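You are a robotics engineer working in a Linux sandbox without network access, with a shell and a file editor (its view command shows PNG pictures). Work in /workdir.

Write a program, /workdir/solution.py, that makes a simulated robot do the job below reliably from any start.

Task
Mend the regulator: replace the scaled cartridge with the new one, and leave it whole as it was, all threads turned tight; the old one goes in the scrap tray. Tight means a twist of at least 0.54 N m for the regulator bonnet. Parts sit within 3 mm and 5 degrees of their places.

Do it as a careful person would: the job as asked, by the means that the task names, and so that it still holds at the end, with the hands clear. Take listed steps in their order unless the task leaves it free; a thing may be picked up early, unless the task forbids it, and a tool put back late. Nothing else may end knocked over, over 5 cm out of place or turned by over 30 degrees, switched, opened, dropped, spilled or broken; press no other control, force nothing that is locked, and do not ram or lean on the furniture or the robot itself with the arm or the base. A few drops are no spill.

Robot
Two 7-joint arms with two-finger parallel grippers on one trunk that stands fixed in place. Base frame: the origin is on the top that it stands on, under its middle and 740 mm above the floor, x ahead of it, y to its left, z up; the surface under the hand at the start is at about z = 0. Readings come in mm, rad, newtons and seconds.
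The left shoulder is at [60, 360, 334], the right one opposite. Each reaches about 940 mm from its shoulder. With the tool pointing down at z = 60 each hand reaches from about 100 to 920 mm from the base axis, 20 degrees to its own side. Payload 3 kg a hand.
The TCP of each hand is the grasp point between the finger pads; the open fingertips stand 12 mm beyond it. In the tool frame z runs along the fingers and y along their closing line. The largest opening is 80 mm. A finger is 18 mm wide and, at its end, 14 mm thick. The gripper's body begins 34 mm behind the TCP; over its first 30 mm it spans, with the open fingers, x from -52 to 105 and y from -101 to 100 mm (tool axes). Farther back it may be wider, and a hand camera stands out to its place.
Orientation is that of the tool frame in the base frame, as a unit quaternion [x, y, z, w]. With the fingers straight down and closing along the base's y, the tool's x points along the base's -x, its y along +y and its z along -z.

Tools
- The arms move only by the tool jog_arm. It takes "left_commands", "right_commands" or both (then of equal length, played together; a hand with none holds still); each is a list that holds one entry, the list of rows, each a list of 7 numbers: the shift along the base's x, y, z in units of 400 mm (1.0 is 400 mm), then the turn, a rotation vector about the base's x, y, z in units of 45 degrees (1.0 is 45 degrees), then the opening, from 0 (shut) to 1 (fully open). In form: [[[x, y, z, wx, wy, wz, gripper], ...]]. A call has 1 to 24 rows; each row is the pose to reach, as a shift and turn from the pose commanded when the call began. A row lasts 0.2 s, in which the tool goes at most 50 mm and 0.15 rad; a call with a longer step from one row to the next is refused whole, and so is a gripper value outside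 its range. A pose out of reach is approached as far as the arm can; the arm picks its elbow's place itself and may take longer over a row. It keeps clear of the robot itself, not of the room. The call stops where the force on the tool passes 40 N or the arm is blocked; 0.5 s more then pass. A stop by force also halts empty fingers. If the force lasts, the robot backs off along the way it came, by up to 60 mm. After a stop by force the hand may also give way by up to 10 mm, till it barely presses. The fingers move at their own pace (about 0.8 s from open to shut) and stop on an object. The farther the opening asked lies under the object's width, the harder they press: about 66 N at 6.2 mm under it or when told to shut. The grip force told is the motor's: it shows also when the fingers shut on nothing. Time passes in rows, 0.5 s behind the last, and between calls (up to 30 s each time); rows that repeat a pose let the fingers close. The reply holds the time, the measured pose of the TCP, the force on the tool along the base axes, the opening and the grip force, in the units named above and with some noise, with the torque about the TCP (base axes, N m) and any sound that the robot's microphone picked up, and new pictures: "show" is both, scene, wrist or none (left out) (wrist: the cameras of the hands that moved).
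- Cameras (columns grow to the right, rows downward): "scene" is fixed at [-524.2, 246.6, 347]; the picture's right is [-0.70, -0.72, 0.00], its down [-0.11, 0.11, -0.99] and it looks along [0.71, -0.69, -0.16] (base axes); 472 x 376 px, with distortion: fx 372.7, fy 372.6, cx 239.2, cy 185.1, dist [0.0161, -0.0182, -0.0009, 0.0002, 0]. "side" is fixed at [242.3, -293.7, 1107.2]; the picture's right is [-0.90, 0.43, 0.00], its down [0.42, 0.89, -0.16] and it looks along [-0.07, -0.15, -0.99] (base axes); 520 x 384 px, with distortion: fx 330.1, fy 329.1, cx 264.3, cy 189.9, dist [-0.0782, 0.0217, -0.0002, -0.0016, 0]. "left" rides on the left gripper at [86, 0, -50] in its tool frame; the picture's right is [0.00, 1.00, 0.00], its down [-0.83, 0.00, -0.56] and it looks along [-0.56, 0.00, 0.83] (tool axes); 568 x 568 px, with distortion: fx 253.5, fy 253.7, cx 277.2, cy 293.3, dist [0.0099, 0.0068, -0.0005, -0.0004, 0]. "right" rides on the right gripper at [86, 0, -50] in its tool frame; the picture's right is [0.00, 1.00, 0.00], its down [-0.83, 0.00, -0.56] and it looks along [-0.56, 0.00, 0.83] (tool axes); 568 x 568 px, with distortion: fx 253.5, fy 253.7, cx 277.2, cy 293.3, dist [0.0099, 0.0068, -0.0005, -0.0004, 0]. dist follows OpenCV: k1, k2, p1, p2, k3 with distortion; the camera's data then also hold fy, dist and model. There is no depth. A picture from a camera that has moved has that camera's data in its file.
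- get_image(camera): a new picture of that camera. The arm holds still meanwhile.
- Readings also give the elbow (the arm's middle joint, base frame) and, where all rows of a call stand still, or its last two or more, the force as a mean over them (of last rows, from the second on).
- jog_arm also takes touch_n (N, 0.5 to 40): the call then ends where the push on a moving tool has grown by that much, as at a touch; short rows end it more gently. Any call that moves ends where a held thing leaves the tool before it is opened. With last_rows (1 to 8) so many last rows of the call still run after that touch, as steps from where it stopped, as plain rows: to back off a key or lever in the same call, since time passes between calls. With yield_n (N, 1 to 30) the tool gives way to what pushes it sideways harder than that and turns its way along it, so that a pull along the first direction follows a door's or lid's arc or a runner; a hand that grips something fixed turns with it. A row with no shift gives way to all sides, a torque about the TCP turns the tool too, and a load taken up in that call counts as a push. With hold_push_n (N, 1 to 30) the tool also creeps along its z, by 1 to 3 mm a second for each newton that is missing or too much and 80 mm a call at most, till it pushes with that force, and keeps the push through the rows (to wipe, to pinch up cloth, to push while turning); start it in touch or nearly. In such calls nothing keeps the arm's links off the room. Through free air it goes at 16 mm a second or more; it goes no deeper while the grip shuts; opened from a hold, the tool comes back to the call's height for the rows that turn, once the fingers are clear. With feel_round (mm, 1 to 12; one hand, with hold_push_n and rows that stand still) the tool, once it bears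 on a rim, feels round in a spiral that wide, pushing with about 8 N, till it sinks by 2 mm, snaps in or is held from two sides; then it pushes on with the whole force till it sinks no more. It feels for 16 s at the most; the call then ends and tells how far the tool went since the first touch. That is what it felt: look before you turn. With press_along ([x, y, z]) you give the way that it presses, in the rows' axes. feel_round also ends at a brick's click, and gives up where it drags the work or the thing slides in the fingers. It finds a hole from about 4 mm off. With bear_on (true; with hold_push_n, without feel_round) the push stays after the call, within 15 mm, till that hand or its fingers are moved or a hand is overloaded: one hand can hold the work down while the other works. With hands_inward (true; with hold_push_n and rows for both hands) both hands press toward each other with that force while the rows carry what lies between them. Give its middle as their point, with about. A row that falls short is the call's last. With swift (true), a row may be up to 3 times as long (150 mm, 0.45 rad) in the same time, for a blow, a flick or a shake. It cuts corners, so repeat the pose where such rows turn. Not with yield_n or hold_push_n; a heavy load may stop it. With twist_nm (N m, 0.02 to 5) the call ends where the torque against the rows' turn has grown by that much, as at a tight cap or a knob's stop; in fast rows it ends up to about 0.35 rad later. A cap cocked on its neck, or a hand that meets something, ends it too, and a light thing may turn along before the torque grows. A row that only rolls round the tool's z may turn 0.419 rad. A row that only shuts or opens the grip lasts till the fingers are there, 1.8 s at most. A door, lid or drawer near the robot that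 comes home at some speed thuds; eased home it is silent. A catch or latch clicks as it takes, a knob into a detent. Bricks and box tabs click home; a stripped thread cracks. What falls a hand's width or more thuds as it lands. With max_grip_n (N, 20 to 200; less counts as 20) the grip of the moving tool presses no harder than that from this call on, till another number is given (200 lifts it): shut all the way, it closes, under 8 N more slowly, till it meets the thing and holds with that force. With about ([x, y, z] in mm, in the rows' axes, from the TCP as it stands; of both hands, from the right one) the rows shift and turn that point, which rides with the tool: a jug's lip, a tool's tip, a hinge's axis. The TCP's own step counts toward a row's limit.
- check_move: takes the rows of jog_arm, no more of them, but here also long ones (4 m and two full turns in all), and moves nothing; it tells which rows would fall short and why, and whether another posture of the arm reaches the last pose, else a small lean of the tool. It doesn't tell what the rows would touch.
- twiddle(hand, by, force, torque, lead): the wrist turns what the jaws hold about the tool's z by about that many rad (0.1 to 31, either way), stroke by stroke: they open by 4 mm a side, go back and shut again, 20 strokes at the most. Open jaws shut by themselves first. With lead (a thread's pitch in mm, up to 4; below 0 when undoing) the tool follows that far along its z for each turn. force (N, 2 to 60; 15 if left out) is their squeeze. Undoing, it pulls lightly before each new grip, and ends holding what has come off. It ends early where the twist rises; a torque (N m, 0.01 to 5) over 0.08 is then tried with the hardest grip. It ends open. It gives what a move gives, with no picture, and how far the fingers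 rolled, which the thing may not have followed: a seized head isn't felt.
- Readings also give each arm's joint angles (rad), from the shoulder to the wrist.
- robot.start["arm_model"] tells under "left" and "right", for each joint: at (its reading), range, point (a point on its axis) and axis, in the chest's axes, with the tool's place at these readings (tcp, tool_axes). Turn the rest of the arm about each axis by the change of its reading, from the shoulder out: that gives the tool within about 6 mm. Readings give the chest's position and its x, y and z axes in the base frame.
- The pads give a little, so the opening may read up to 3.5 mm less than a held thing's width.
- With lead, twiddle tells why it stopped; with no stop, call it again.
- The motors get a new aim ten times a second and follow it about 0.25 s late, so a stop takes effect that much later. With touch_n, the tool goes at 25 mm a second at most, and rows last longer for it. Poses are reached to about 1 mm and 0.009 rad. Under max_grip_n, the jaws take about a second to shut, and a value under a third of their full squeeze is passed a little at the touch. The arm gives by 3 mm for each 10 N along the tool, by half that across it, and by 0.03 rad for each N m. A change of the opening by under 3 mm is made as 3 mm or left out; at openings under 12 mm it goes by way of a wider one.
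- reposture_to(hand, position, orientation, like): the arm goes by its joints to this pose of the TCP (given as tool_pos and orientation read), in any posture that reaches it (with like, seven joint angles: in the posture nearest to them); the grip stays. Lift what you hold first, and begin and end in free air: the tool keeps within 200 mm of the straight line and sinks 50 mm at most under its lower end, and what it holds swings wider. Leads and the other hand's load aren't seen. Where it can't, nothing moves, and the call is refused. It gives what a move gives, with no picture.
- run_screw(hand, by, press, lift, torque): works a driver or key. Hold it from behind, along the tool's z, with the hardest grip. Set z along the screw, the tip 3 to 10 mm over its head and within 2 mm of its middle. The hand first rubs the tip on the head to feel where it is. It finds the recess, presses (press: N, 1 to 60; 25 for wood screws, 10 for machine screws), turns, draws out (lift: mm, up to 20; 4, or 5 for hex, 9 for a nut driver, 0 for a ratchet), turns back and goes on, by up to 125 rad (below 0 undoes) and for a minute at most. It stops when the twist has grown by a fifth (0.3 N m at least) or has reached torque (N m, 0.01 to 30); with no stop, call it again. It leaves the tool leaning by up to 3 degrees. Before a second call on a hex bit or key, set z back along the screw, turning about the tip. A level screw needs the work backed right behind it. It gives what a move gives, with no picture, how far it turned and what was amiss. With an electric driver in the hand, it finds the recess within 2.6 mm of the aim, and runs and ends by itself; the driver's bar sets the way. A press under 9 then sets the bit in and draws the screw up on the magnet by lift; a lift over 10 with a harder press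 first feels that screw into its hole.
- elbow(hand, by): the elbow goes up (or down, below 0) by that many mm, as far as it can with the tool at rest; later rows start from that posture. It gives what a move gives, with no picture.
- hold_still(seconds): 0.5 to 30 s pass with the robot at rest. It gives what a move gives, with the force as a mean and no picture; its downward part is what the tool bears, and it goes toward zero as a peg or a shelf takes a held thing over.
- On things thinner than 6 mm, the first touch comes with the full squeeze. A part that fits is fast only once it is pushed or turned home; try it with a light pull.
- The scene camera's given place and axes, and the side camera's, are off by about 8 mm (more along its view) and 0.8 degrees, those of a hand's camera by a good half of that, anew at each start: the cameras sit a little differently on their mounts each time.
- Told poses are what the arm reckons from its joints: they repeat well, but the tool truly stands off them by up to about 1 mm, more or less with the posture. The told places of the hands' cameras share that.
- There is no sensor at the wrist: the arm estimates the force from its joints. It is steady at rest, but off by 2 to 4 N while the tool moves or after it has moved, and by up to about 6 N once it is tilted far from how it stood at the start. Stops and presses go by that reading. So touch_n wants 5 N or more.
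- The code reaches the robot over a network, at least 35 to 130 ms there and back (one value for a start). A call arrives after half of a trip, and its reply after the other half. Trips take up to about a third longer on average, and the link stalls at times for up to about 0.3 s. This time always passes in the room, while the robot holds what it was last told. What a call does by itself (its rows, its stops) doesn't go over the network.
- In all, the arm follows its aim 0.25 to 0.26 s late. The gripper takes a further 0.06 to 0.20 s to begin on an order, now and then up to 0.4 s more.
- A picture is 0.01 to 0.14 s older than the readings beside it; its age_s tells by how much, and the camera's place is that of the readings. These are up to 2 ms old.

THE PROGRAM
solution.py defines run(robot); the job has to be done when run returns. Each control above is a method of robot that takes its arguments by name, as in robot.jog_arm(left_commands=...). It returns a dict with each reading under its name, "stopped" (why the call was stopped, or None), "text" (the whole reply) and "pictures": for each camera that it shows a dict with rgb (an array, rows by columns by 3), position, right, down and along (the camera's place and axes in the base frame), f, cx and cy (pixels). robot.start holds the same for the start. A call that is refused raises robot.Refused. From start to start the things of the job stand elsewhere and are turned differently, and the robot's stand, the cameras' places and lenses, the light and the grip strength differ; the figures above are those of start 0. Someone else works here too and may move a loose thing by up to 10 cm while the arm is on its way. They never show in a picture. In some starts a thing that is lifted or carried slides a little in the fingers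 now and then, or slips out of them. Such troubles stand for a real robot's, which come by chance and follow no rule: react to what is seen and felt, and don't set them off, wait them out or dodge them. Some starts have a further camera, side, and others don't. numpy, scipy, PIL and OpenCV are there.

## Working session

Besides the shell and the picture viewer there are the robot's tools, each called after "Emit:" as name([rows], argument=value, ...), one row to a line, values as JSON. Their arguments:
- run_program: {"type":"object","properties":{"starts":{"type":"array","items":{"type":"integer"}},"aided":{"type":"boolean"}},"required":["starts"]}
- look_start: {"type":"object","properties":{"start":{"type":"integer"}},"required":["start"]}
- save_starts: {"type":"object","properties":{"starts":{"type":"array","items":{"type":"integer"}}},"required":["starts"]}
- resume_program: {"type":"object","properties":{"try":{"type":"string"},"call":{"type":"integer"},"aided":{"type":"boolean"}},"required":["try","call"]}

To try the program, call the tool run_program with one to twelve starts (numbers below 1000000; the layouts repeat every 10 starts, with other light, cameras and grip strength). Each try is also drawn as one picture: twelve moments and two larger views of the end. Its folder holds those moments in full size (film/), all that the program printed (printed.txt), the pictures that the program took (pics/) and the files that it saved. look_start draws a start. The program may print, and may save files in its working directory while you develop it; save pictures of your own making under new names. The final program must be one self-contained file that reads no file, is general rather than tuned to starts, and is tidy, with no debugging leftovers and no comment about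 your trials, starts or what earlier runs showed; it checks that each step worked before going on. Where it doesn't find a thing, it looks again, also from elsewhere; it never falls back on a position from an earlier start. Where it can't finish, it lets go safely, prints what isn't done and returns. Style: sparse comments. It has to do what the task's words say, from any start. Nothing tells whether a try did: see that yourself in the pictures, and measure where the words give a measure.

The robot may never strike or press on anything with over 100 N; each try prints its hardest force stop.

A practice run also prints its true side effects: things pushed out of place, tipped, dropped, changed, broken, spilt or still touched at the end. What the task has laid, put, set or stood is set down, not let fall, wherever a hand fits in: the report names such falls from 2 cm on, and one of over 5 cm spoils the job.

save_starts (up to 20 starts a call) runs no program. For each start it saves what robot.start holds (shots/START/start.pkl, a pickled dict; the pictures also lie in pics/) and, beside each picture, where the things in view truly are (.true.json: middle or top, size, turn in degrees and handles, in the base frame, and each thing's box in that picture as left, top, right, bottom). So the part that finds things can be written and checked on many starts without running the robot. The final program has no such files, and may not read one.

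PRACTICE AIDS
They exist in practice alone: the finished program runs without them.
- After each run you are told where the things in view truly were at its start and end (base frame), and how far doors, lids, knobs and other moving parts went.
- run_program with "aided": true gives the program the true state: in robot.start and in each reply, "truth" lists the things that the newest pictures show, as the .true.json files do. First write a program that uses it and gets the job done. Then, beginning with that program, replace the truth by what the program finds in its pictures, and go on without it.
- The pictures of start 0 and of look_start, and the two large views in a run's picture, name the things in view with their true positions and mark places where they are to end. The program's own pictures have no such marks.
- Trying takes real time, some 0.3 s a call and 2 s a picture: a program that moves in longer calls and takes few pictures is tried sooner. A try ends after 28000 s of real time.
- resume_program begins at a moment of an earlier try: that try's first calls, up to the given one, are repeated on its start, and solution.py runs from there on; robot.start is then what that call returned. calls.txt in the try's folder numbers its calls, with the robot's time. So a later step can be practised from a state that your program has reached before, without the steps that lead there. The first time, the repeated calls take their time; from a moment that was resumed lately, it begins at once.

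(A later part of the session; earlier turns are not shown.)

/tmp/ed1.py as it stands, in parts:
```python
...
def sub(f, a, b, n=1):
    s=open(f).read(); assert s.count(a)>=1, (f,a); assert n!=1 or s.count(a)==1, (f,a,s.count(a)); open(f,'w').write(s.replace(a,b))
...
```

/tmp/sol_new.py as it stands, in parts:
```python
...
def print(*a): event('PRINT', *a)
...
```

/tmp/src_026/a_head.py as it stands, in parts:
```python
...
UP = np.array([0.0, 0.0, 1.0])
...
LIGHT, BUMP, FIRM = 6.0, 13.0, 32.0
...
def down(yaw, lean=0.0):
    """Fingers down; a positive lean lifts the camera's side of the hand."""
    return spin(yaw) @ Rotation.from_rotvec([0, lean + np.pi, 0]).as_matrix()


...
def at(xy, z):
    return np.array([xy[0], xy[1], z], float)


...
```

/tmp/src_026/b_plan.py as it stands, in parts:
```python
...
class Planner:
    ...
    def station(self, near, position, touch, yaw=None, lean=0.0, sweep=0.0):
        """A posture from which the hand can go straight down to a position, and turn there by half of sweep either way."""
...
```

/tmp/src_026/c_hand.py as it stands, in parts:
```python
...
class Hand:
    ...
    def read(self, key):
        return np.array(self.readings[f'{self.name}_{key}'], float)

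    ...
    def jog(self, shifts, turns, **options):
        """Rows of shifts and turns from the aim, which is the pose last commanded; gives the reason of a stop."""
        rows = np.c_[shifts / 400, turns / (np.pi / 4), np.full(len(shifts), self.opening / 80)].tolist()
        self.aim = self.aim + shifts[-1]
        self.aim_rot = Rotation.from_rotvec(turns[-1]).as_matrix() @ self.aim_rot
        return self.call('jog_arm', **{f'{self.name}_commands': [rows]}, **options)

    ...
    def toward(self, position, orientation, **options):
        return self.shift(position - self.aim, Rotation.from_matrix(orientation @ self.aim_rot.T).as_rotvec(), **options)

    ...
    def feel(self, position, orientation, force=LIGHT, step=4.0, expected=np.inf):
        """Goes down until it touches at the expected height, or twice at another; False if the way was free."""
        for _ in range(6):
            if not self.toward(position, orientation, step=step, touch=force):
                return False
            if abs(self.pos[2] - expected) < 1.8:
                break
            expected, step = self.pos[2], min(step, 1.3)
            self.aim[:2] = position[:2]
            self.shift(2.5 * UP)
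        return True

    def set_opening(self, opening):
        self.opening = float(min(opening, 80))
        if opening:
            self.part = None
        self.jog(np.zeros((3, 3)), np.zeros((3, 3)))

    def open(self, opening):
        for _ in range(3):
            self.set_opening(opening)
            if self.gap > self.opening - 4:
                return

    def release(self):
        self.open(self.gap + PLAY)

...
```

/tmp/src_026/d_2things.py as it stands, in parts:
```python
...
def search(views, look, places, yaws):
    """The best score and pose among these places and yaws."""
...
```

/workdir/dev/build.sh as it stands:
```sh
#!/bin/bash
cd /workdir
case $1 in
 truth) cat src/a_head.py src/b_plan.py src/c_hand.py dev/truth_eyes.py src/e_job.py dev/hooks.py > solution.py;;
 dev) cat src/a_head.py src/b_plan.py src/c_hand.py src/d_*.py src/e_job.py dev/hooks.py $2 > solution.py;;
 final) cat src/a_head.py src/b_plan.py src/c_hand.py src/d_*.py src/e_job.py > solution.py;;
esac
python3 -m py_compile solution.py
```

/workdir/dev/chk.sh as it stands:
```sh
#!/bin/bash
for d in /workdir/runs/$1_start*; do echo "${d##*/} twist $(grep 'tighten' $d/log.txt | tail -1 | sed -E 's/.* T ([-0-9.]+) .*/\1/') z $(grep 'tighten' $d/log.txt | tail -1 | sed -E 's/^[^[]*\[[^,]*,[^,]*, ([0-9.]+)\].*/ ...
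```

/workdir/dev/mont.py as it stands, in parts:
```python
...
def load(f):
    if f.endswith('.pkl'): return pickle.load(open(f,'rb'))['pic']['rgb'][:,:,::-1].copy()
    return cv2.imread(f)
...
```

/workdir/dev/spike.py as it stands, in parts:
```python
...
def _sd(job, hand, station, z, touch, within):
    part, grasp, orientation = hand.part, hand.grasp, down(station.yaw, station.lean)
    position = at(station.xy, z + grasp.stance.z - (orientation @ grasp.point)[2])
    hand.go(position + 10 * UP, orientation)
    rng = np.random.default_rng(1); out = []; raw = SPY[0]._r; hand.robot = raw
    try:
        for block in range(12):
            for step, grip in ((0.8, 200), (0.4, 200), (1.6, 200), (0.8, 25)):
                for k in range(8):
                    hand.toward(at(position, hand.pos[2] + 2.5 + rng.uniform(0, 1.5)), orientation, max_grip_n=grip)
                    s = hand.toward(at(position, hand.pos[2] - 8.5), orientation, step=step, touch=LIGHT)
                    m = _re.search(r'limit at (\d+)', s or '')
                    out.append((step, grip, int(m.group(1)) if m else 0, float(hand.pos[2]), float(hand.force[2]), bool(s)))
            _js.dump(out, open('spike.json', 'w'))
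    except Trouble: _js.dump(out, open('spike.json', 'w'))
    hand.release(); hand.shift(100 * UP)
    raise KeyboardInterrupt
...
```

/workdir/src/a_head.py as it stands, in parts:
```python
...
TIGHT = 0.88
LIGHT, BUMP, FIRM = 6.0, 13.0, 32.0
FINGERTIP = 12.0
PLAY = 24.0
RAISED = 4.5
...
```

```bash
cd /workdir; python3 - <<'E'
import json,glob,numpy as np
for f in sorted(glob.glob('runs/027*/spike.json')):
    o=json.load(open(f)); print(f)
    print(' '.join('%s%.1f%s'%('|' if i%8==0 else '',x[3],'*%d'%x[2] if x[2] else '') for i,x in enumerate(o[:72])))
    z=np.array([x[3] for x in o]); s=np.array([x[2] for x in o])
    print('  share per 32:',[(s[i:i+32]>0).sum().item() for i in range(0,384,32)])
E
for s in 95 25 167 74; do grep -v '^ *#' runs/027_start$s/log.txt | grep 'park' | tail -3 | cut -c1-170; done
```

```text
runs/027_start167/spike.json
|60.2 56.9 56.8 56.6 56.4 56.3 56.3 56.3 |56.3 56.3 55.9 56.2 55.7 56.3 55.8 56.2 |56.0 55.8 55.7 56.0 56.0 55.8 55.8 55.9 |55.5 55.8 55.7 55.4 55.1 55.2 55.3 55.3 |55.1 55.2 55.1 55.0 55.0 54.9 55.2*40 55.1 |54.9 55.1 55.0 54.9 55.2 55.1 55.3 55.1 |55.0 55.0 55.1 55.0*40 56.2*40 55.0 55.0*60 54.9 |55.1 55.6 54.9 54.9 54.9 55.1 55.0 55.1 |55.0 55.1 55.1*40 55.0 54.9*40 54.8 55.0 55.0
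  share per 32: [0, 4, 6, 7, 8, 11, 14, 16, 12, 16, 20, 14]
runs/027_start25/spike.json
|60.7 56.7 56.7 56.5 56.6 56.5 56.4 56.5 |56.4 56.5 56.7 56.3 56.6 56.4 56.5 56.4 |56.4 56.3 56.3 56.9*40 56.3 56.3 56.6 56.4 |56.3 56.5 56.2 56.3 56.3 56.0 56.1 56.0 |56.5 56.4 56.1 56.3 56.2 56.3 56.1 56.3 |56.5 56.2 56.1 56.2 56.2 56.3 56.1 56.4 |56.1 55.9 56.0 56.2*40 56.0 56.1 56.1 56.2 |56.1 56.0 56.1 56.2 55.8 56.1 56.0 55.7 |55.7 55.8 55.8 56.0 55.6 55.9 55.5 55.7
  share per 32: [1, 1, 0, 0, 0, 0, 0, 0, 0, 0, 0, 0]
runs/027_start74/spike.json
|61.2 56.8 56.8 57.0 56.9 56.6 56.6 56.7 |56.6*40 56.5 56.6*40 56.5 56.5 56.8*40 56.5 56.6 |56.4 56.3 56.6 56.5 56.4 56.3*46 56.4 56.8*40 |56.3 56.0 55.9 56.0 56.2 56.1 56.1 56.0 |55.8 55.9 55.8 56.0 55.9 56.0 56.0 55.8 |55.7 55.7 55.7 55.7 55.6 55.4*46 55.5 55.4 |55.7 55.6 56.0 55.4*40 55.4 55.4 55.5 55.3 |55.3 55.5 55.3 55.2 55.4 55.2 55.3 55.2 |55.3*40 55.0 55.3 55.1 54.8 55.1 55.1 54.9
  share per 32: [5, 2, 11, 12, 12, 13, 11, 10, 12, 10, 11, 11]
runs/027_start95/spike.json
|61.2 58.3*40 58.5*40 58.1*40 57.8 57.8 57.6 57.6*40 |57.6*40 57.3 57.7*40 57.0 57.1*40 57.1*40 57.4 56.6*40 |56.8 56.8*40 56.9*40 56.4 56.8 56.3 56.4 56.2 |56.2 56.0 55.6 55.7 55.9 55.2 55.2 55.3 |55.5*40 55.1 55.2*40 55.2 55.1*40 54.9 55.3 55.0 |55.4 55.3 55.3*40 55.3*40 55.4*40 55.3*40 54.8 55.1*40 |55.1*40 54.8 54.7*41 54.7 54.7 54.6 54.8 54.6 |54.7 54.5 54.4 54.1 54.0 54.3 54.3 54.2 |53.9 54.0 54.0 53.9 54.0 54.2 54.0 53.9
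  share per 32: [11, 10, 4, 4, 3, 5, 3, 9, 8, 7, 6, 11]
67 take_bonnet_off>park>visit>travel r t169  [240.1, -72.4, 214.7] y90.3 F [-0.4, 0.2, -1.5] T 0.09 g 33.9 dev 0.05 [bonnet [-0.  0. 16.] t3] 
68 take_bonnet_off>park PIC p07 
69 take_bonnet_off>park>_sd>go r t171  [239.7, -71.8, 66.3] y89.8 F [0.2, 0.2, -0.1] T 0.17 g 33.9  [bonnet [-1.  1. 15.] t3] 
69 take_bonnet_off>park>visit>travel l t171  [399.7, 520.3, 215.0] y23.7 F [-0.1, -1.0, -1.2] T 0.15 g 34.0 dev 0.07 [bonnet [ 1. -0. 16.] t0] 
70 take_bonnet_off>park PIC p07 
71 take_bonnet_off>park>_sd>go l t173  [400.7, 520.1, 65.9] y23.5 F [-1.1, -1.3, -2.4] T 0.29 g 34.0  [bonnet [ 1.  0. 16.] t0] 
82 take_bonnet_off>park>visit>travel l t188  [288.4, 56.2, 214.7] y-128.4 F [-0.4, 0.8, -0.3] T -0.08 g 34.1 dev 0.01 [bonnet [-0. -0. 15.] t2] 
83 take_bonnet_off>park PIC p07 
84 take_bonnet_off>park>_sd>go l t190  [288.2, 55.7, 65.7] y-128.5 F [0.1, 1.8, 0.3] T -0.09 g 34.1  [bonnet [ 0. -0. 15.] t2] 
66 take_bonnet_off>park>visit>travel l t162  [272.1, 88.6, 214.8] y-93.0 F [1.1, -1.4, 1.2] T -0.08 g 34.0 dev 0.06 [bonnet [ 1. -0. 16.] t0] 
67 take_bonnet_off>park PIC p07 
68 take_bonnet_off>park>_sd>go l t164  [272.5, 87.9, 66.3] y-93.1 F [1.3, -0.1, 2.5] T 0.05 g 34.0  [bonnet [ 1.  0. 16.] t0] 
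```

```bash
cd /workdir; python3 - <<'E'
s=open('dev/spike.py').read()
a=s.index("        for block in range(12):"); b=s.index("    except Trouble:")
s=s[:a]+"""        for block in range(84):
            grip = (200, 25)[block % 2]
            for k in range(4):
                hand.toward(at(position, hand.pos[2] + 2.5 + rng.uniform(0, 1.5)) if block + k else position + 3 * UP, orientation)
                s = hand.toward(at(position, hand.pos[2] - 8.5), orientation, step=0.8, touch=LIGHT, max_grip_n=grip)
                m = _re.search(r'limit at (\\d+)', s or '')
                out.append((0.8, grip, int(m.group(1)) if m else 0, float(hand.pos[2]), float(hand.force[2]), bool(s)))
            hand.release()
            orientation = down(station.yaw + rng.uniform(-0.3, 0.3))
            hand.toward(position + rng.uniform(-0.7, 0.7, 3), orientation, max_grip_n=200)
            hand.grip(part, 0)
            _js.dump(out, open('spike.json', 'w'))
"""+s[b:]
open('dev/spike.py','w').write(s)
E
dev/build.sh dev dev/spike.py
```

```text
(no output)
```

Emit:
run_program(starts=[95,44,167,74], aided=true)

```text
start 95: the program ran to its end; ended at 1494 s after 996 calls; force stops 7, the hardest at 40 N; side effects: none; picture: runs/028_start95/film.png
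truly, at the start (base frame, mm): new cartridge middle [358.0, -70.0, 28.0], turned 161.0 degrees; regulator bonnet middle [301.0, 150.0, 106.0], turned -90.0 degrees; scrap tray top [73.0, -172.0, 4.0], turned -96.0 degrees; leaflet middle [506.0, 62.0, 133.0], turned -90.0 degrees; bonnet spanner middle [465.0, -234.0, 22.0], turned -20.0 degrees; tool rest middle [465.0, -234.0, 10.0], turned -20.0 degrees
truly, at the end (base frame, mm): new cartridge middle [358.0, -70.0, 28.0], turned 161.0 degrees; regulator spring middle [301.0, 150.0, 99.0], turned -90.0 degrees; regulator bonnet middle [240.0, -74.0, 41.0], turned 164.0 degrees; scaled cartridge middle [301.0, 150.0, 66.0], turned -90.0 degrees; scrap tray top [73.0, -172.0, 4.0], turned -96.0 degrees; scrap tray middle [73.0, -172.0, 13.0], turned -96.0 degrees; leaflet middle [506.0, 62.0, 133.0], turned -90.0 degrees; bonnet spanner middle [465.0, -234.0, 22.0], turned -20.0 degrees; tool rest middle [465.0, -234.0, 10.0], turned -20.0 degrees
END t174 calls 70 cpu 29

start 44: the program ran to its end; ended at 1644 s after 997 calls; force stops 0; side effects: none; picture: runs/028_start44/film.png
truly, at the start (base frame, mm): new cartridge middle [382.0, -282.0, 28.0], turned -160.0 degrees; regulator bonnet middle [301.0, -150.0, 106.0], turned -90.0 degrees; scrap tray top [169.0, -615.0, 4.0], turned -129.0 degrees; bonnet spanner middle [320.0, -425.0, 22.0], turned -20.0 degrees; tool rest middle [320.0, -425.0, 10.0], turned -20.0 degrees; leaflet middle [557.0, -92.0, 133.0], turned -82.0 degrees; scrap tray middle [169.0, -615.0, 13.0], turned -129.0 degrees
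truly, at the end (base frame, mm): new cartridge middle [382.0, -282.0, 28.0], turned -160.0 degrees; regulator spring middle [301.0, -150.0, 99.0], turned -90.0 degrees; regulator bonnet middle [256.0, 120.0, 41.0], turned 68.0 degrees; scaled cartridge middle [301.0, -150.0, 66.0], turned -90.0 degrees; scrap tray top [169.0, -615.0, 4.0], turned -129.0 degrees; leaflet middle [557.0, -92.0, 133.0], turned -82.0 degrees
END t182 calls 71 cpu 29

start 167: the program ran to its end; ended at 956 s after 622 calls; force stops 8, the hardest at 90 N; side effects: none; picture: runs/028_start167/film.png
truly, at the start (base frame, mm): new cartridge middle [246.0, -85.0, 28.0], turned -39.0 degrees; regulator bonnet middle [99.0, -50.0, 106.0], turned 90.0 degrees; scrap tray top [346.0, 277.0, 4.0], turned 72.0 degrees
truly, at the end (base frame, mm): new cartridge middle [246.0, -85.0, 28.0], turned -39.0 degrees; regulator spring middle [99.0, -50.0, 99.0], turned 90.0 degrees; regulator bonnet middle [315.0, 96.0, 41.0], turned -140.0 degrees; scaled cartridge middle [99.0, -50.0, 66.0], turned 90.0 degrees; scrap tray top [346.0, 277.0, 4.0], turned 72.0 degrees; scrap tray middle [346.0, 277.0, 13.0], turned 72.0 degrees; bonnet spanner middle [95.0, 230.0, 22.0], turned -167.0 degrees; tool rest middle [95.0, 230.0, 10.0], turned -167.0 degrees
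84 TROUBLE the bonnet slipped out of the fingers
END t188 calls 84 cpu 31

start 74: the program ran to its end; ended at 1462 s after 994 calls; force stops 6, the hardest at 42 N; side effects: none; picture: runs/028_start74/film.png
truly, at the start (base frame, mm): new cartridge middle [382.0, -282.0, 28.0], turned -160.0 degrees; regulator bonnet middle [301.0, -150.0, 106.0], turned -90.0 degrees; scrap tray top [169.0, -615.0, 4.0], turned -129.0 degrees; leaflet middle [557.0, -92.0, 133.0], turned -82.0 degrees; bonnet spanner middle [320.0, -425.0, 22.0], turned -20.0 degrees; tool rest middle [320.0, -425.0, 10.0], turned -20.0 degrees; scrap tray middle [169.0, -615.0, 13.0], turned -129.0 degrees
truly, at the end (base frame, mm): new cartridge middle [382.0, -282.0, 28.0], turned -160.0 degrees; regulator spring middle [301.0, -149.0, 99.0], turned -90.0 degrees; regulator bonnet middle [274.0, 92.0, 41.0], turned 61.0 degrees; scaled cartridge middle [301.0, -150.0, 66.0], turned -90.0 degrees; scrap tray top [169.0, -615.0, 4.0], turned -129.0 degrees; leaflet middle [557.0, -92.0, 133.0], turned -82.0 degrees
END t169 calls 68 cpu 29
```

```bash
cd /workdir; cp /tmp/final_026.py solution.py; python3 - <<'E'
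import json,glob,numpy as np
for f in sorted(glob.glob('runs/028*/spike.json')):
    o=json.load(open(f)); print(f,len(o))
    for key in ((0.8,200),(0.8,25)):
        v=[x for x in o if tuple(x[:2])==key]
        if v: print('  ',key,len(v),'touched',sum(x[5] for x in v),'at 40:',sum(x[2]==40 for x in v),'over',sorted(x[2] for x in v if x[2]>40),'first touch',sum(x[2]>0 for x in v[::4]),'creep',np.percentile([a[3]-b[3] for a,b in zip(v[::4],v[3::4])],[50,100]).round(1))
E
```

```text
runs/028_start167/spike.json 195
   (0.8, 200) 99 touched 99 at 40: 0 over [41, 60, 66, 70] first touch 1 creep [0.1 0.4]
   (0.8, 25) 96 touched 96 at 40: 0 over [42] first touch 1 creep [0.2 0.5]
runs/028_start44/spike.json 336
   (0.8, 200) 168 touched 168 at 40: 0 over [] first touch 0 creep [-0.1  0.3]
   (0.8, 25) 168 touched 168 at 40: 0 over [] first touch 0 creep [0.  0.4]
runs/028_start74/spike.json 336
   (0.8, 200) 168 touched 168 at 40: 4 over [42] first touch 3 creep [0.1 0.6]
   (0.8, 25) 168 touched 168 at 40: 0 over [] first touch 0 creep [0.1 0.6]
runs/028_start95/spike.json 336
   (0.8, 200) 168 touched 168 at 40: 6 over [] first touch 2 creep [0.1 0.6]
   (0.8, 25) 168 touched 168 at 40: 0 over [] first touch 0 creep [0.2 0.7]
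```

```bash
cd /workdir; python3 - <<'E'
exec(open('/tmp/ed1.py').read())
sub(A,"LIGHT, BUMP, FIRM = 6.0, 13.0, 32.0\n","LIGHT, BUMP, FIRM = 6.0, 13.0, 32.0\nSOFT_GRIP, FULL_GRIP = 30.0, 200.0\n")
sub(C,"""        for _ in range(6):
            if not self.toward(position, orientation, step=step, touch=force):
""","""        # A hard grip turns the touch of a held part into a jolt.
        options = {'max_grip_n': SOFT_GRIP} if self.part and force <= LIGHT else {}
        for _ in range(6):
            if not self.toward(position, orientation, step=step, touch=force, **options):
""")
sub(C,"""        self.opening = float(min(opening, 80))
        if opening:
            self.part = None
        self.jog(np.zeros((3, 3)), np.zeros((3, 3)))
""","""        self.opening, self.part = float(min(opening, 80)), None if opening else self.part
        options = {} if opening else {'max_grip_n': FULL_GRIP}
        self.jog(np.zeros((3, 3)), np.zeros((3, 3)), **options)
""")
sub(C,"""        self.opening, self.part = float(min(opening, 80)), None if opening else self.part
""","""        self.opening = float(min(opening, 80))
        if opening:
            self.part = None
""")
E
sed -n '/def feel/,/def open/p' src/c_hand.py; rm -rf /tmp/src_029; cp -r src /tmp/src_029; dev/build.sh dev
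```

```text
    def feel(self, position, orientation, force=LIGHT, step=4.0, expected=np.inf):
        """Goes down until it touches at the expected height, or twice at another; False if the way was free."""
        # A hard grip turns the touch of a held part into a jolt.
        options = {'max_grip_n': SOFT_GRIP} if self.part and force <= LIGHT else {}
        for _ in range(6):
            if not self.toward(position, orientation, step=step, touch=force, **options):
                return False
            if abs(self.pos[2] - expected) < 1.8:
                break
            expected, step = self.pos[2], min(step, 1.3)
            self.aim[:2] = position[:2]
            self.shift(2.5 * UP)
        return True

    def set_opening(self, opening):
        self.opening = float(min(opening, 80))
        if opening:
            self.part = None
        options = {} if opening else {'max_grip_n': FULL_GRIP}
        self.jog(np.zeros((3, 3)), np.zeros((3, 3)), **options)

    def open(self, opening):
```

Emit:
run_program(starts=[180,181,182,183,184,185,186,187,188,189,194,197])

```text
start 180: the program ran to its end; ended at 649 s after 268 calls; force stops 0; side effects: none; picture: runs/029_start180/film.png
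truly, at the start (base frame, mm): new cartridge middle [287.0, -401.0, 28.0], turned -56.0 degrees; regulator bonnet middle [251.0, -200.0, 106.0], turned -90.0 degrees; scrap tray top [32.0, -604.0, 4.0], turned -87.0 degrees; leaflet middle [517.0, -283.0, 133.0], turned -71.0 degrees; bonnet spanner middle [238.0, -567.0, 22.0], turned -3.0 degrees; tool rest middle [238.0, -567.0, 10.0], turned -3.0 degrees
truly, at the end (base frame, mm): new cartridge middle [251.0, -200.0, 66.0], turned -50.0 degrees; regulator spring middle [251.0, -200.0, 99.0], turned -29.0 degrees; regulator bonnet middle [251.0, -200.0, 106.0], turned 10.0 degrees; scaled cartridge middle [32.0, -600.0, 32.0], turned 133.0 degrees; scrap tray top [32.0, -604.0, 4.0], turned -87.0 degrees; bonnet spanner middle [238.0, -567.0, 22.0], turned -3.0 degrees
160 TROUBLE the spring has been moved
END t649 calls 268 cpu 54

start 181: the program ran to its end; ended at 691 s after 295 calls; force stops 0; side effects: none; picture: runs/029_start181/film.png
truly, at the start (base frame, mm): new cartridge middle [194.0, -94.0, 28.0], turned -177.0 degrees; regulator bonnet middle [301.0, -150.0, 106.0], turned -90.0 degrees; scrap tray top [115.0, -646.0, 4.0], turned -89.0 degrees; leaflet middle [561.0, -161.0, 133.0], turned -75.0 degrees; bonnet spanner middle [289.0, -384.0, 22.0], turned 15.0 degrees; tool rest middle [289.0, -384.0, 10.0], turned 15.0 degrees
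truly, at the end (base frame, mm): new cartridge middle [301.0, -150.0, 67.0], turned 153.0 degrees; regulator spring middle [301.0, -151.0, 100.0], turned 63.0 degrees; regulator bonnet middle [301.0, -150.0, 106.0], turned -95.0 degrees; scaled cartridge middle [115.0, -648.0, 32.0], turned 69.0 degrees; scrap tray top [115.0, -646.0, 4.0], turned -89.0 degrees
192 fetch>lift>pick>rise>go stopped in row 4 (left hand): the held thing left the tool; the commanded pose is now the measured one
192 TROUBLE the bonnet slipped out of the fingers
END t691 calls 295 cpu 58

start 182: the program ran to its end; ended at 675 s after 274 calls; force stops 0; side effects: none; picture: runs/029_start182/film.png
truly, at the start (base frame, mm): new cartridge middle [148.0, -189.0, 28.0], turned -4.0 degrees; regulator bonnet middle [301.0, -200.0, 106.0], turned -90.0 degrees; scrap tray top [74.0, -704.0, 4.0], turned -114.0 degrees; leaflet middle [495.0, -120.0, 133.0], turned -80.0 degrees; bonnet spanner middle [221.0, -471.0, 22.0], turned 2.0 degrees; tool rest middle [220.0, -471.0, 10.0], turned 2.0 degrees
truly, at the end (base frame, mm): new cartridge middle [302.0, -200.0, 66.0], turned 25.0 degrees; regulator spring middle [302.0, -200.0, 99.0], turned -22.0 degrees; regulator bonnet middle [301.0, -200.0, 106.0], turned 10.0 degrees; scaled cartridge middle [75.0, -699.0, 32.0], turned 87.0 degrees; scrap tray top [74.0, -704.0, 4.0], turned -114.0 degrees; inlet strainer middle [166.0, 700.0, 12.0], turned -90.0 degrees
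162 t_spring>fit>visit>travel stopped (left hand): the held thing left the tool; the commanded pose is now the measured one
162 t_spring>fit>visit>travel ['heard: thud']
162 TROUBLE the spring slipped out of the fingers
END t675 calls 274 cpu 70

start 183: the program ran to its end; ended at 677 s after 275 calls; force stops 0; side effects: none; picture: runs/029_start183/film.png
truly, at the start (base frame, mm): new cartridge middle [165.0, 62.0, 28.0], turned -28.0 degrees; regulator bonnet middle [301.0, 50.0, 106.0], turned -90.0 degrees; scrap tray top [116.0, -109.0, 4.0], turned 89.0 degrees; bonnet spanner middle [451.0, -310.0, 22.0], turned 0.0 degrees; tool rest middle [451.0, -310.0, 10.0], turned 0.0 degrees; leaflet middle [583.0, 70.0, 133.0], turned -89.0 degrees
truly, at the end (base frame, mm): new cartridge middle [301.0, 50.0, 66.0], turned -40.0 degrees; regulator spring middle [301.0, 50.0, 99.0], turned 142.0 degrees; regulator bonnet middle [301.0, 50.0, 106.0], turned -156.0 degrees; scaled cartridge middle [120.0, -113.0, 32.0], turned -86.0 degrees; scrap tray top [116.0, -109.0, 4.0], turned 89.0 degrees
182 fetch>lift>pick>rise>go stopped in row 3 (right hand): the held thing left the tool; the commanded pose is now the measured one
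182 TROUBLE the bonnet slipped out of the fingers
END t677 calls 275 cpu 59

start 184: the program ran to its end; ended at 586 s after 245 calls; force stops 1, the hardest at 88 N; side effects: none; picture: runs/029_start184/film.png
truly, at the start (base frame, mm): new cartridge middle [382.0, -282.0, 28.0], turned -160.0 degrees; regulator bonnet middle [301.0, -150.0, 106.0], turned -90.0 degrees; scrap tray top [169.0, -615.0, 4.0], turned -129.0 degrees; leaflet middle [557.0, -92.0, 133.0], turned -82.0 degrees; bonnet spanner middle [320.0, -425.0, 22.0], turned -20.0 degrees; tool rest middle [320.0, -425.0, 10.0], turned -20.0 degrees
truly, at the end (base frame, mm): new cartridge middle [301.0, -150.0, 66.0], turned -128.0 degrees; regulator bonnet middle [301.0, -150.0, 106.0], turned 14.0 degrees; scaled cartridge middle [156.0, -628.0, 32.0], turned 157.0 degrees; scrap tray top [169.0, -615.0, 4.0], turned -129.0 degrees; inlet strainer middle [166.0, 750.0, 12.0], turned -90.0 degrees
233 screw_on>tighten stopped in row 2 (right hand): the force on the tool passed its limit at 88 N (the readings are from after the stop); the commande
END t586 calls 245 cpu 48

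start 185: the program ran to its end; ended at 618 s after 237 calls; force stops 0; side effects: none; picture: runs/029_start185/film.png
truly, at the start (base frame, mm): new cartridge middle [358.0, -70.0, 28.0], turned 161.0 degrees; regulator bonnet middle [301.0, 150.0, 106.0], turned -90.0 degrees; scrap tray top [73.0, -172.0, 4.0], turned -96.0 degrees; leaflet middle [506.0, 62.0, 133.0], turned -90.0 degrees; bonnet spanner middle [465.0, -234.0, 22.0], turned -20.0 degrees; tool rest middle [465.0, -234.0, 10.0], turned -20.0 degrees
truly, at the end (base frame, mm): new cartridge middle [301.0, 150.0, 66.0], turned -147.0 degrees; regulator bonnet middle [301.0, 150.0, 106.0], turned -97.0 degrees; scaled cartridge middle [89.0, -174.0, 32.0], turned 6.0 degrees; scrap tray top [73.0, -172.0, 4.0], turned -96.0 degrees
END t618 calls 237 cpu 62

start 186: the program ran to its end; ended at 638 s after 253 calls; force stops 0; side effects: none; picture: runs/029_start186/film.png
truly, at the start (base frame, mm): new cartridge middle [293.0, 193.0, 28.0], turned 113.0 degrees; regulator bonnet middle [201.0, 150.0, 106.0], turned -90.0 degrees; scrap tray top [64.0, -172.0, 4.0], turned -81.0 degrees; leaflet middle [518.0, 69.0, 133.0], turned -91.0 degrees; diaphragm box middle [561.0, 650.0, 30.0], turned -86.0 degrees
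truly, at the end (base frame, mm): new cartridge middle [201.0, 150.0, 66.0], turned 99.0 degrees; regulator bonnet middle [201.0, 150.0, 106.0], turned -141.0 degrees; scaled cartridge middle [68.0, -164.0, 32.0], turned 14.0 degrees; scrap tray top [64.0, -172.0, 4.0], turned -81.0 degrees
END t638 calls 253 cpu 58

start 187: the program ran to its end; ended at 600 s after 259 calls; force stops 0; side effects: none; picture: runs/029_start187/film.png
truly, at the start (base frame, mm): new cartridge middle [246.0, -85.0, 28.0], turned -39.0 degrees; regulator bonnet middle [99.0, -50.0, 106.0], turned 90.0 degrees; scrap tray top [346.0, 277.0, 4.0], turned 72.0 degrees; scrap tray middle [346.0, 277.0, 13.0], turned 72.0 degrees
truly, at the end (base frame, mm): new cartridge middle [99.0, -50.0, 66.0], turned -70.0 degrees; regulator spring middle [99.0, -49.0, 99.0], turned 41.0 degrees; regulator bonnet middle [99.0, -50.0, 106.0], turned 128.0 degrees; scaled cartridge middle [341.0, 252.0, 32.0], turned -131.0 degrees; scrap tray top [346.0, 277.0, 4.0], turned 72.0 degrees
END t600 calls 259 cpu 50

start 188: the program ran to its end; ended at 606 s after 251 calls; force stops 0; side effects: none; picture: runs/029_start188/film.png
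truly, at the start (base frame, mm): new cartridge middle [270.0, -399.0, 28.0], turned -41.0 degrees; regulator bonnet middle [251.0, -200.0, 106.0], turned -90.0 degrees; scrap tray top [68.0, -679.0, 4.0], turned -69.0 degrees; leaflet middle [460.0, -60.0, 133.0], turned -69.0 degrees; bonnet spanner middle [302.0, -494.0, 22.0], turned 8.0 degrees; tool rest middle [302.0, -494.0, 10.0], turned 8.0 degrees
truly, at the end (base frame, mm): new cartridge middle [251.0, -200.0, 66.0], turned -41.0 degrees; regulator spring middle [251.0, -200.0, 99.0], turned -97.0 degrees; regulator bonnet middle [251.0, -200.0, 106.0], turned 14.0 degrees; scaled cartridge middle [67.0, -677.0, 32.0], turned 152.0 degrees; scrap tray top [68.0, -679.0, 4.0], turned -69.0 degrees
END t605 calls 251 cpu 47

start 189: the program ran to its end; ended at 623 s after 252 calls; force stops 0; side effects: none; picture: runs/029_start189/film.png
truly, at the start (base frame, mm): new cartridge middle [266.0, -399.0, 28.0], turned -122.0 degrees; regulator bonnet middle [251.0, -200.0, 106.0], turned -90.0 degrees; scrap tray top [-7.0, -605.0, 4.0], turned -108.0 degrees; leaflet middle [502.0, -213.0, 133.0], turned -97.0 degrees; bonnet spanner middle [225.0, -613.0, 22.0], turned 22.0 degrees; tool rest middle [225.0, -613.0, 10.0], turned 22.0 degrees
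truly, at the end (base frame, mm): new cartridge middle [251.0, -200.0, 66.0], turned 168.0 degrees; regulator bonnet middle [251.0, -200.0, 106.0], turned 55.0 degrees; scaled cartridge middle [-5.0, -609.0, 32.0], turned 131.0 degrees; scrap tray top [-7.0, -605.0, 4.0], turned -108.0 degrees; bonnet spanner middle [225.0, -613.0, 22.0], turned 22.0 degrees; tool rest middle [225.0, -613.0, 10.0], turned 22.0 degrees
END t623 calls 252 cpu 53

start 194: the program ran to its end; ended at 639 s after 270 calls; force stops 0; side effects: none; picture: runs/029_start194/film.png
truly, at the start (base frame, mm): new cartridge middle [382.0, -282.0, 28.0], turned -160.0 degrees; regulator bonnet middle [301.0, -150.0, 106.0], turned -90.0 degrees; scrap tray top [169.0, -615.0, 4.0], turned -129.0 degrees; leaflet middle [557.0, -92.0, 133.0], turned -82.0 degrees; bonnet spanner middle [320.0, -425.0, 22.0], turned -20.0 degrees; tool rest middle [320.0, -425.0, 10.0], turned -20.0 degrees; scrap tray middle [169.0, -615.0, 13.0], turned -129.0 degrees
truly, at the end (base frame, mm): new cartridge middle [301.0, -150.0, 66.0], turned -158.0 degrees; regulator bonnet middle [301.0, -150.0, 106.0], turned 32.0 degrees; scaled cartridge middle [156.0, -635.0, 32.0], turned 139.0 degrees; scrap tray top [169.0, -615.0, 4.0], turned -129.0 degrees; inlet strainer middle [166.0, 750.0, 12.0], turned -90.0 degrees
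181 TROUBLE the bonnet has been moved
END t638 calls 270 cpu 51

start 197: the program ran to its end; ended at 647 s after 297 calls; force stops 2, the hardest at 88 N; side effects: none; picture: runs/029_start197/film.png
truly, at the start (base frame, mm): new cartridge middle [246.0, -85.0, 28.0], turned -39.0 degrees; regulator bonnet middle [99.0, -50.0, 106.0], turned 90.0 degrees; scrap tray top [346.0, 277.0, 4.0], turned 72.0 degrees; scrap tray middle [346.0, 277.0, 13.0], turned 72.0 degrees
truly, at the end (base frame, mm): new cartridge middle [99.0, -50.0, 66.0], turned -114.0 degrees; regulator bonnet middle [99.0, -50.0, 106.0], turned 134.0 degrees; scaled cartridge middle [341.0, 256.0, 32.0], turned -112.0 degrees; scrap tray top [346.0, 277.0, 4.0], turned 72.0 degrees
115 scrap_old>visit>travel REFUSED it found no way there; nothing moved
138 fit_new>fit>visit>travel REFUSED it found no way there; nothing moved
158 >check_home>probe>rise>go stopped in row 1 (left hand): the force on the tool passed its limit at 88 N (the readings are from after the stop); the commanded
158 TROUBLE the left hand was stopped on its way (stopped in row 1 (left hand): the force on the tool passed its limit at 88 N (the readings are from after the stop); the
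164 new>check_home>probe>feel stopped in row 15 (left hand): the force on the tool passed its limit at 42 N (the readings are from after the stop); the commande
END t647 calls 295 cpu 53
```

```bash
cd /workdir; dev/chk.sh 029; for d in runs/029*; do echo "${d##*/} $(grep -v '^!!' $d/log.txt | grep 'fit>feel' | grep -v 'fit_new' | sed -E 's/^[0-9]+ ([a-z_]+)>.*\[[^,]*,[^,]*, ([0-9.]+)\] y.* g ([0-9.]+).*(STOP)?/\2g\3/' | tr '\n' ' ' | cut -c1-150)"; done
```

```text
029_start180 twist 0.85 z 121.1 springprobe 132.4 | 160 spring has been moved;
029_start181 twist 1.31 z 121.8 springprobe 132.9 | 192 bonnet slipped out of the fingers;
029_start182 twist 1.09 z 121.4 springprobe 132.7 | 162 spring slipped out of the fingers;
029_start183 twist 1.06 z 121.8 springprobe 133.4 | 182 bonnet slipped out of the fingers;
029_start184 twist 0.91 z 120.2 springprobe 132.1 | 
029_start185 twist 0.88 z 121.5 springprobe 132.6 | 
029_start186 twist 1.0 z 120.9 springprobe 131.9 | 
029_start187 twist 0.92 z 120.4 springprobe 132.6 | 
029_start188 twist 1.09 z 121.0 springprobe 132.4 | 
029_start189 twist 0.85 z 120.5 springprobe 132.3 | 
029_start194 twist 1.13 z 121.3 springprobe 132.7 | 181 bonnet has been moved;
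029_start197 twist 0.47 z 121.1 springprobe 132.4 | 158 left hand was stopped on its way (stopped in row 1 (left hand): the force on the tool passed its limit at 88 N (the readings are from after the stop); the commanded pose is now the measured one);
029_start180 119.0g24.4 111.3g24.4 138.5g34.0 127.1g34.0 
029_start181 120.1g24.5 111.7g24.5 138.1g33.7 127.2g33.7 
029_start182 119.5g24.0 109.3g24.0 111.7g24.0 109.4g24.0 138.4g34.3 127.3g34.1 
029_start183 119.3g24.4 111.7g24.4 137.8g33.9 127.6g33.9 
029_start184 119.8g25.0 110.7g25.0 139.2g34.3 127.7g34.3 
029_start185 120.1g25.1 111.3g25.1 138.5g34.0 126.6g34.0 
029_start186 124.6g25.2 127.3g25.2 111.4g25.2 113.7g25.2 111.3g25.2 138.7g34.2 126.2g34.2 
029_start187 119.3g24.7 110.4g24.4 139.1g34.1 126.9g33.8 
029_start188 120.2g25.0 111.0g25.0 139.3g33.9 127.5g33.9 
029_start189 120.1g24.8 111.6g24.8 138.0g34.2 127.2g34.2 
029_start194 119.6g25.3 111.1g25.3 137.7g34.1 127.0g34.1 
029_start197 119.0g24.4 110.7g24.4 138.3g34.3 127.0g34.3 
```

```bash
cd /workdir; ls; ls dev; wc -l src/*; cat dev/log.sh; cat dev/chk.sh; cat dev/build.sh
```

```text
__pycache__
dev
pics
runs
shots
solution.py
src
start0
view
base.py
build.sh
chk.sh
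data.py
defer.py
drop.py
e1.py
e2.py
e3.py
e4.py
e5.py
e6.py
geo.py
hooks.py
kin.py
lay.py
log.sh
mont.py
probe_dev.py
spike.py
t_dbg.py
t_plan.py
truth_eyes.py
  100 src/a_head.py
  308 src/b_plan.py
  163 src/c_hand.py
  138 src/d_1view.py
  160 src/d_2things.py
  189 src/d_3bench.py
  658 src/e_job.py
 1716 total
#!/bin/bash
sed -E 's/ +/ /g; s/, /,/g' /workdir/runs/$1*/log.txt | awk -v a=${2:-0} -v b=${3:-9999} '{if ($1+0>0) n=$1+0} n>=a && n<=b' | cut -c1-${4:-190}
#!/bin/bash
for d in /workdir/runs/$1_start*; do echo "${d##*/} twist $(grep 'tighten' $d/log.txt | tail -1 | sed -E 's/.* T ([-0-9.]+) .*/\1/') z $(grep 'tighten' $d/log.txt | tail -1 | sed -E 's/^[^[]*\[[^,]*,[^,]*, ([0-9.]+)\].*/\1/') springprobe $(grep 'fit_spring>check_home>probe>feel\|ring>check_home>probe>feel' $d/log.txt | grep -v '^!!' | tail -1 | sed -E 's/^[^[]*\[[^,]*,[^,]*, ([0-9.]+)\].*/\1/') | $(grep TROUBLE $d/log.txt | cut -d' ' -f2,5- | tr '\n' ';' | cut -c1-200)"; done
#!/bin/bash
cd /workdir
case $1 in
 truth) cat src/a_head.py src/b_plan.py src/c_hand.py dev/truth_eyes.py src/e_job.py dev/hooks.py > solution.py;;
 dev) cat src/a_head.py src/b_plan.py src/c_hand.py src/d_*.py src/e_job.py dev/hooks.py $2 > solution.py;;
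 final) cat src/a_head.py src/b_plan.py src/c_hand.py src/d_*.py src/e_job.py > solution.py;;
esac
python3 -m py_compile solution.py
```

```bash
cd /workdir; cat src/a_head.py src/c_hand.py
```

```text
"""Replaces the cartridge of a pressure regulator. Lengths are in mm, angles in rad."""
from collections import namedtuple
from functools import lru_cache
from itertools import islice, product

import cv2
import numpy as np
from scipy.ndimage import binary_opening
from scipy.optimize import least_squares
from scipy.spatial import cKDTree
from scipy.spatial.transform import Rotation

UP = np.array([0.0, 0.0, 1.0])
TURN = 2 * np.pi
UPRIGHT = np.pi / 2
HOVER = 215.0
LEAD = 2.0
THREAD_START = 71.0
TIGHT = 0.88
LIGHT, BUMP, FIRM = 6.0, 13.0, 32.0
SOFT_GRIP, FULL_GRIP = 30.0, 200.0
FINGERTIP = 12.0
PLAY = 24.0
RAISED = 4.5
STRAY = 130.0
SIGHT_STEP = np.pi / 18
ANY_YAW = np.arange(24) * TURN / 24
RANDOM = np.random.default_rng(0)
SEARCH = [np.array([np.cos(a), np.sin(a), 0]) * r for r, n in ((0, 1), (1.6, 6), (3.2, 12)) for a in np.arange(n) * TURN / n]


class Trouble(Exception):
    """A step did not work; it uses up so many of the step's tries."""

    def __init__(self, what, tries=1):
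        super().__init__(what)
        self.tries = tries


def spin(yaw):
    return Rotation.from_rotvec(np.multiply.outer(yaw, UP)).as_matrix()


def down(yaw, lean=0.0):
    """Fingers down; a positive lean lifts the camera's side of the hand."""
    return spin(yaw) @ Rotation.from_rotvec([0, lean + np.pi, 0]).as_matrix()


def wrap(angle):
    return (angle + np.pi) % TURN - np.pi


def at(xy, z):
    return np.array([xy[0], xy[1], z], float)


def norm(v):
    return np.sqrt(np.einsum('...i,...i', v, v))


def unit(v):
    return v / np.maximum(norm(v), 1e-9)[..., None]


def ramp(value, zero, one):
    return np.clip((np.float32(value) - zero) / (one - zero), 0, 1)


def placed(points, pose):
    """Points of a thing's own frame in the base frame; pose is x, y, yaw."""
    return np.asarray(points, float) @ spin(pose[2]).T + at(pose, 0)


# A part is round, with profile as (height, radius) pairs. The fingers take it at the height hold, where it has this width, or
# else at one of its waists; seat is its foot's height in the regulator. A stance is the rise of its axis and the height of the
# held point over the top that it rests on.
Part = namedtuple('Part', 'name radius height hold width waists seat profile colour stances')
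BONNET = Part('bonnet', 28, 82, 56, 33.8, (48, 7, 75), 65,
              ((0, 27.5), (13, 27.5), (36, 17), (60, 17), (60, 9.5), (75, 9.5), (75, 3), (82, 3)),
              'brass', ((UPRIGHT, 56), (-0.21, 18)))
SPRING = Part('spring', 12, 42, 33, 24.3, (21, 6, 36), 78, ((0, 12), (42, 12)), 'wiry', ((UPRIGHT, 33), (0, 12.5)))
NEW = Part('new cartridge', 20, 56, 53.5, 14.5, (22, 7, 54), 38,
           ((0, 13.4), (36, 13.4), (36, 19.7), (39.5, 19.7), (39.5, 7.2), (56, 7.2)), 'motley', ((UPRIGHT, 53.5), (0.17, 22.5)))
# Verdigris makes the old cartridge's stem look like the mat.
OLD = NEW._replace(name='old cartridge', profile=NEW.profile[:4], colour='brown')

# Where a part's held point is, and which way its axis runs from foot to top.
Place = namedtuple('Place', 'xy yaw rise z')


def stance_of(part, place):
    return place.rise, dict(part.stances)[place.rise]


def axis_of(yaw, rise):
    return spin(yaw) @ [np.cos(rise), 0, np.sin(rise)]


def middle_of(part, place):
    return at(place.xy, place.z) + (part.height / 2 - part.hold) * axis_of(place.yaw, place.rise)

# Moving a hand

class Refusal(Trouble):
    """The robot did not take a call."""


class Cramped(Trouble):
    """The arm fell short of a pose."""


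class Hand:
    """One arm with its gripper and camera; readings is shared by both and always holds the latest reply."""

    def __init__(self, robot, name, readings):
        self.robot, self.name, self.readings = robot, name, readings
        self.arm = Arm(robot.start, name)
        self.opening, self.aim, self.aim_rot = min(self.gap, 80), self.pos, self.rot
        self.part = self.grasp = self.lost = None
        camera = robot.start['pictures'][name]
        self.camera_place = (camera['position'] - self.pos) @ self.rot
        self.camera_axes = np.array([camera[key] for key in ('right', 'down', 'along')]) @ self.rot
        self.mount = np.zeros(6)
        self.rest = self.perch = None

    def read(self, key):
        return np.array(self.readings[f'{self.name}_{key}'], float)

    pos = property(lambda self: self.read('tool_pos'))
    rot = property(lambda self: Rotation.from_quat(self.read('orientation')).as_matrix())
    yaw = property(lambda self: np.arctan2(-self.rot[0, 1], self.rot[1, 1]))
    q = property(lambda self: self.read('joint angles'))
    gap = property(lambda self: float(self.read('finger_gap')))
    force = property(lambda self: self.read('force'))
    resting = property(lambda self: abs(self.q - self.rest).max() < 0.35)
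    twist = property(lambda self: self.read('ft_torque')[2])

    def call(self, control, **arguments):
        try:
            reply = getattr(self.robot, control)(**arguments)
        except self.robot.Refused as refusal:
            raise Refusal(f'a move was refused ({refusal})')
        self.readings.update(reply)
        if reply['stopped']:
            self.aim, self.aim_rot = self.pos, self.rot
        if self.part and self.gap < 7:
            self.lost, self.part = self.part, None
            raise Trouble(f'the {self.lost.name} slipped out of the fingers')
        if 'blocked' in (reply['stopped'] or ''):
            self.arm.elbow_room += 60
            raise Trouble(f'the {self.name} arm was blocked', 6)
        return reply['stopped']

    def jog(self, shifts, turns, **options):
        """Rows of shifts and turns from the aim, which is the pose last commanded; gives the reason of a stop."""
        rows = np.c_[shifts / 400, turns / (np.pi / 4), np.full(len(shifts), self.opening / 80)].tolist()
        self.aim = self.aim + shifts[-1]
        self.aim_rot = Rotation.from_rotvec(turns[-1]).as_matrix() @ self.aim_rot
        return self.call('jog_arm', **{f'{self.name}_commands': [rows]}, **options)

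    def tie_aim(self):
        """Without a load the hand stands within a hair of its aim."""
        self.aim = np.clip(self.aim, self.pos - 0.7, self.pos + 0.7)
        turn = Rotation.from_matrix(self.aim_rot @ self.rot.T).as_rotvec()
        self.aim_rot = Rotation.from_rotvec(np.clip(turn, -0.007, 0.007)).as_matrix() @ self.rot

    def shift(self, by, turn=(0, 0, 0), step=35.0, turn_step=0.13, touch=None, **options):
        by, turn, slack = np.array(by, float), np.array(turn, float), self.force
        count = int(max(norm(by) / step, norm(turn) / turn_step)) + 1
        for first in range(0, count, 22):
            if touch:
                options['touch_n'] = float(np.clip(touch - (slack - self.force) @ unit(by), 5, touch))
            shares = np.arange(1, min(22, count - first) + 1) / count
            shares = np.append(shares, shares[-1])
            stopped = self.jog(np.outer(shares, by), np.outer(shares, turn), **options)
            if stopped:
                return stopped
        return None

    def toward(self, position, orientation, **options):
        return self.shift(position - self.aim, Rotation.from_matrix(orientation @ self.aim_rot.T).as_rotvec(), **options)

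    def go(self, position, orientation, within=2.0, **options):
        """A straight move through free air."""
        for _ in range(3):
            stopped = self.toward(position, orientation, **options)
            if stopped:
                raise Trouble(f'the {self.name} hand was stopped on its way ({stopped})')
            self.tie_aim()
            if norm(position - self.aim) < within:
                return
        if norm(position - self.aim) > 3:
            raise Cramped(f'the {self.name} hand did not reach its aim')

    def feel(self, position, orientation, force=LIGHT, step=4.0, expected=np.inf):
        """Goes down until it touches at the expected height, or twice at another; False if the way was free."""
        # A hard grip turns the touch of a held part into a jolt.
        options = {'max_grip_n': SOFT_GRIP} if self.part and force <= LIGHT else {}
        for _ in range(6):
            if not self.toward(position, orientation, step=step, touch=force, **options):
                return False
            if abs(self.pos[2] - expected) < 1.8:
                break
            expected, step = self.pos[2], min(step, 1.3)
            self.aim[:2] = position[:2]
            self.shift(2.5 * UP)
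        return True

    def set_opening(self, opening):
        self.opening = float(min(opening, 80))
        if opening:
            self.part = None
        options = {} if opening else {'max_grip_n': FULL_GRIP}
        self.jog(np.zeros((3, 3)), np.zeros((3, 3)), **options)

    def open(self, opening):
        for _ in range(3):
            self.set_opening(opening)
            if self.gap > self.opening - 4:
                return

    def release(self):
        self.open(self.gap + PLAY)

    def grip(self, part, width):
        opening = self.opening
        self.set_opening(0)
        if abs(self.gap - width) > 3 if width else self.gap < 9:
            self.lost = part
            self.open(opening)
            raise Trouble(f'the fingers did not find the {part.name}')
        self.part = part

    def travel(self, planner, goal):
        """Goes by the joints along a planned path, and plans again where the arm has strayed from it."""
        for _ in range(10):
            last = self.q
            for corner in planner.path(last, goal):
                count = int(max(abs(corner - last)[:6].max() / 0.6, abs(corner - last)[6] / 1.2)) + 1
                if not all(self.step(planner, q) for q in np.linspace(last, corner, count + 1)[1:]):
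                    break
                last = corner
            if norm(self.pos - self.arm.pose(goal)[0]) < 5 and abs(self.q - goal).max() < 0.7:
                return
        raise Trouble(f'the {self.name} arm did not keep to its path')

    def step(self, planner, q):
        position, orientation = self.arm.pose(q)
        try:
            stopped = self.call('reposture_to', hand=self.name, position=position.tolist(), like=q.tolist(),
                                orientation=Rotation.from_matrix(orientation).as_quat().tolist())
        except Refusal:
            # Close to the robot itself only plain moves are taken.
            poses = [self.arm.pose(between) for between in np.linspace(self.q, q, 4)[1:]]
            if planner.follow(self.q, poses, None)[0][0] < -5:
                raise
            for pose in poses:
                self.go(*pose)
        else:
            if stopped:
                raise Trouble(f'the {self.name} arm was stopped on its way ({stopped})')
            self.aim, self.aim_rot = position, orientation
        return abs(self.q - q).max() < 0.35
```

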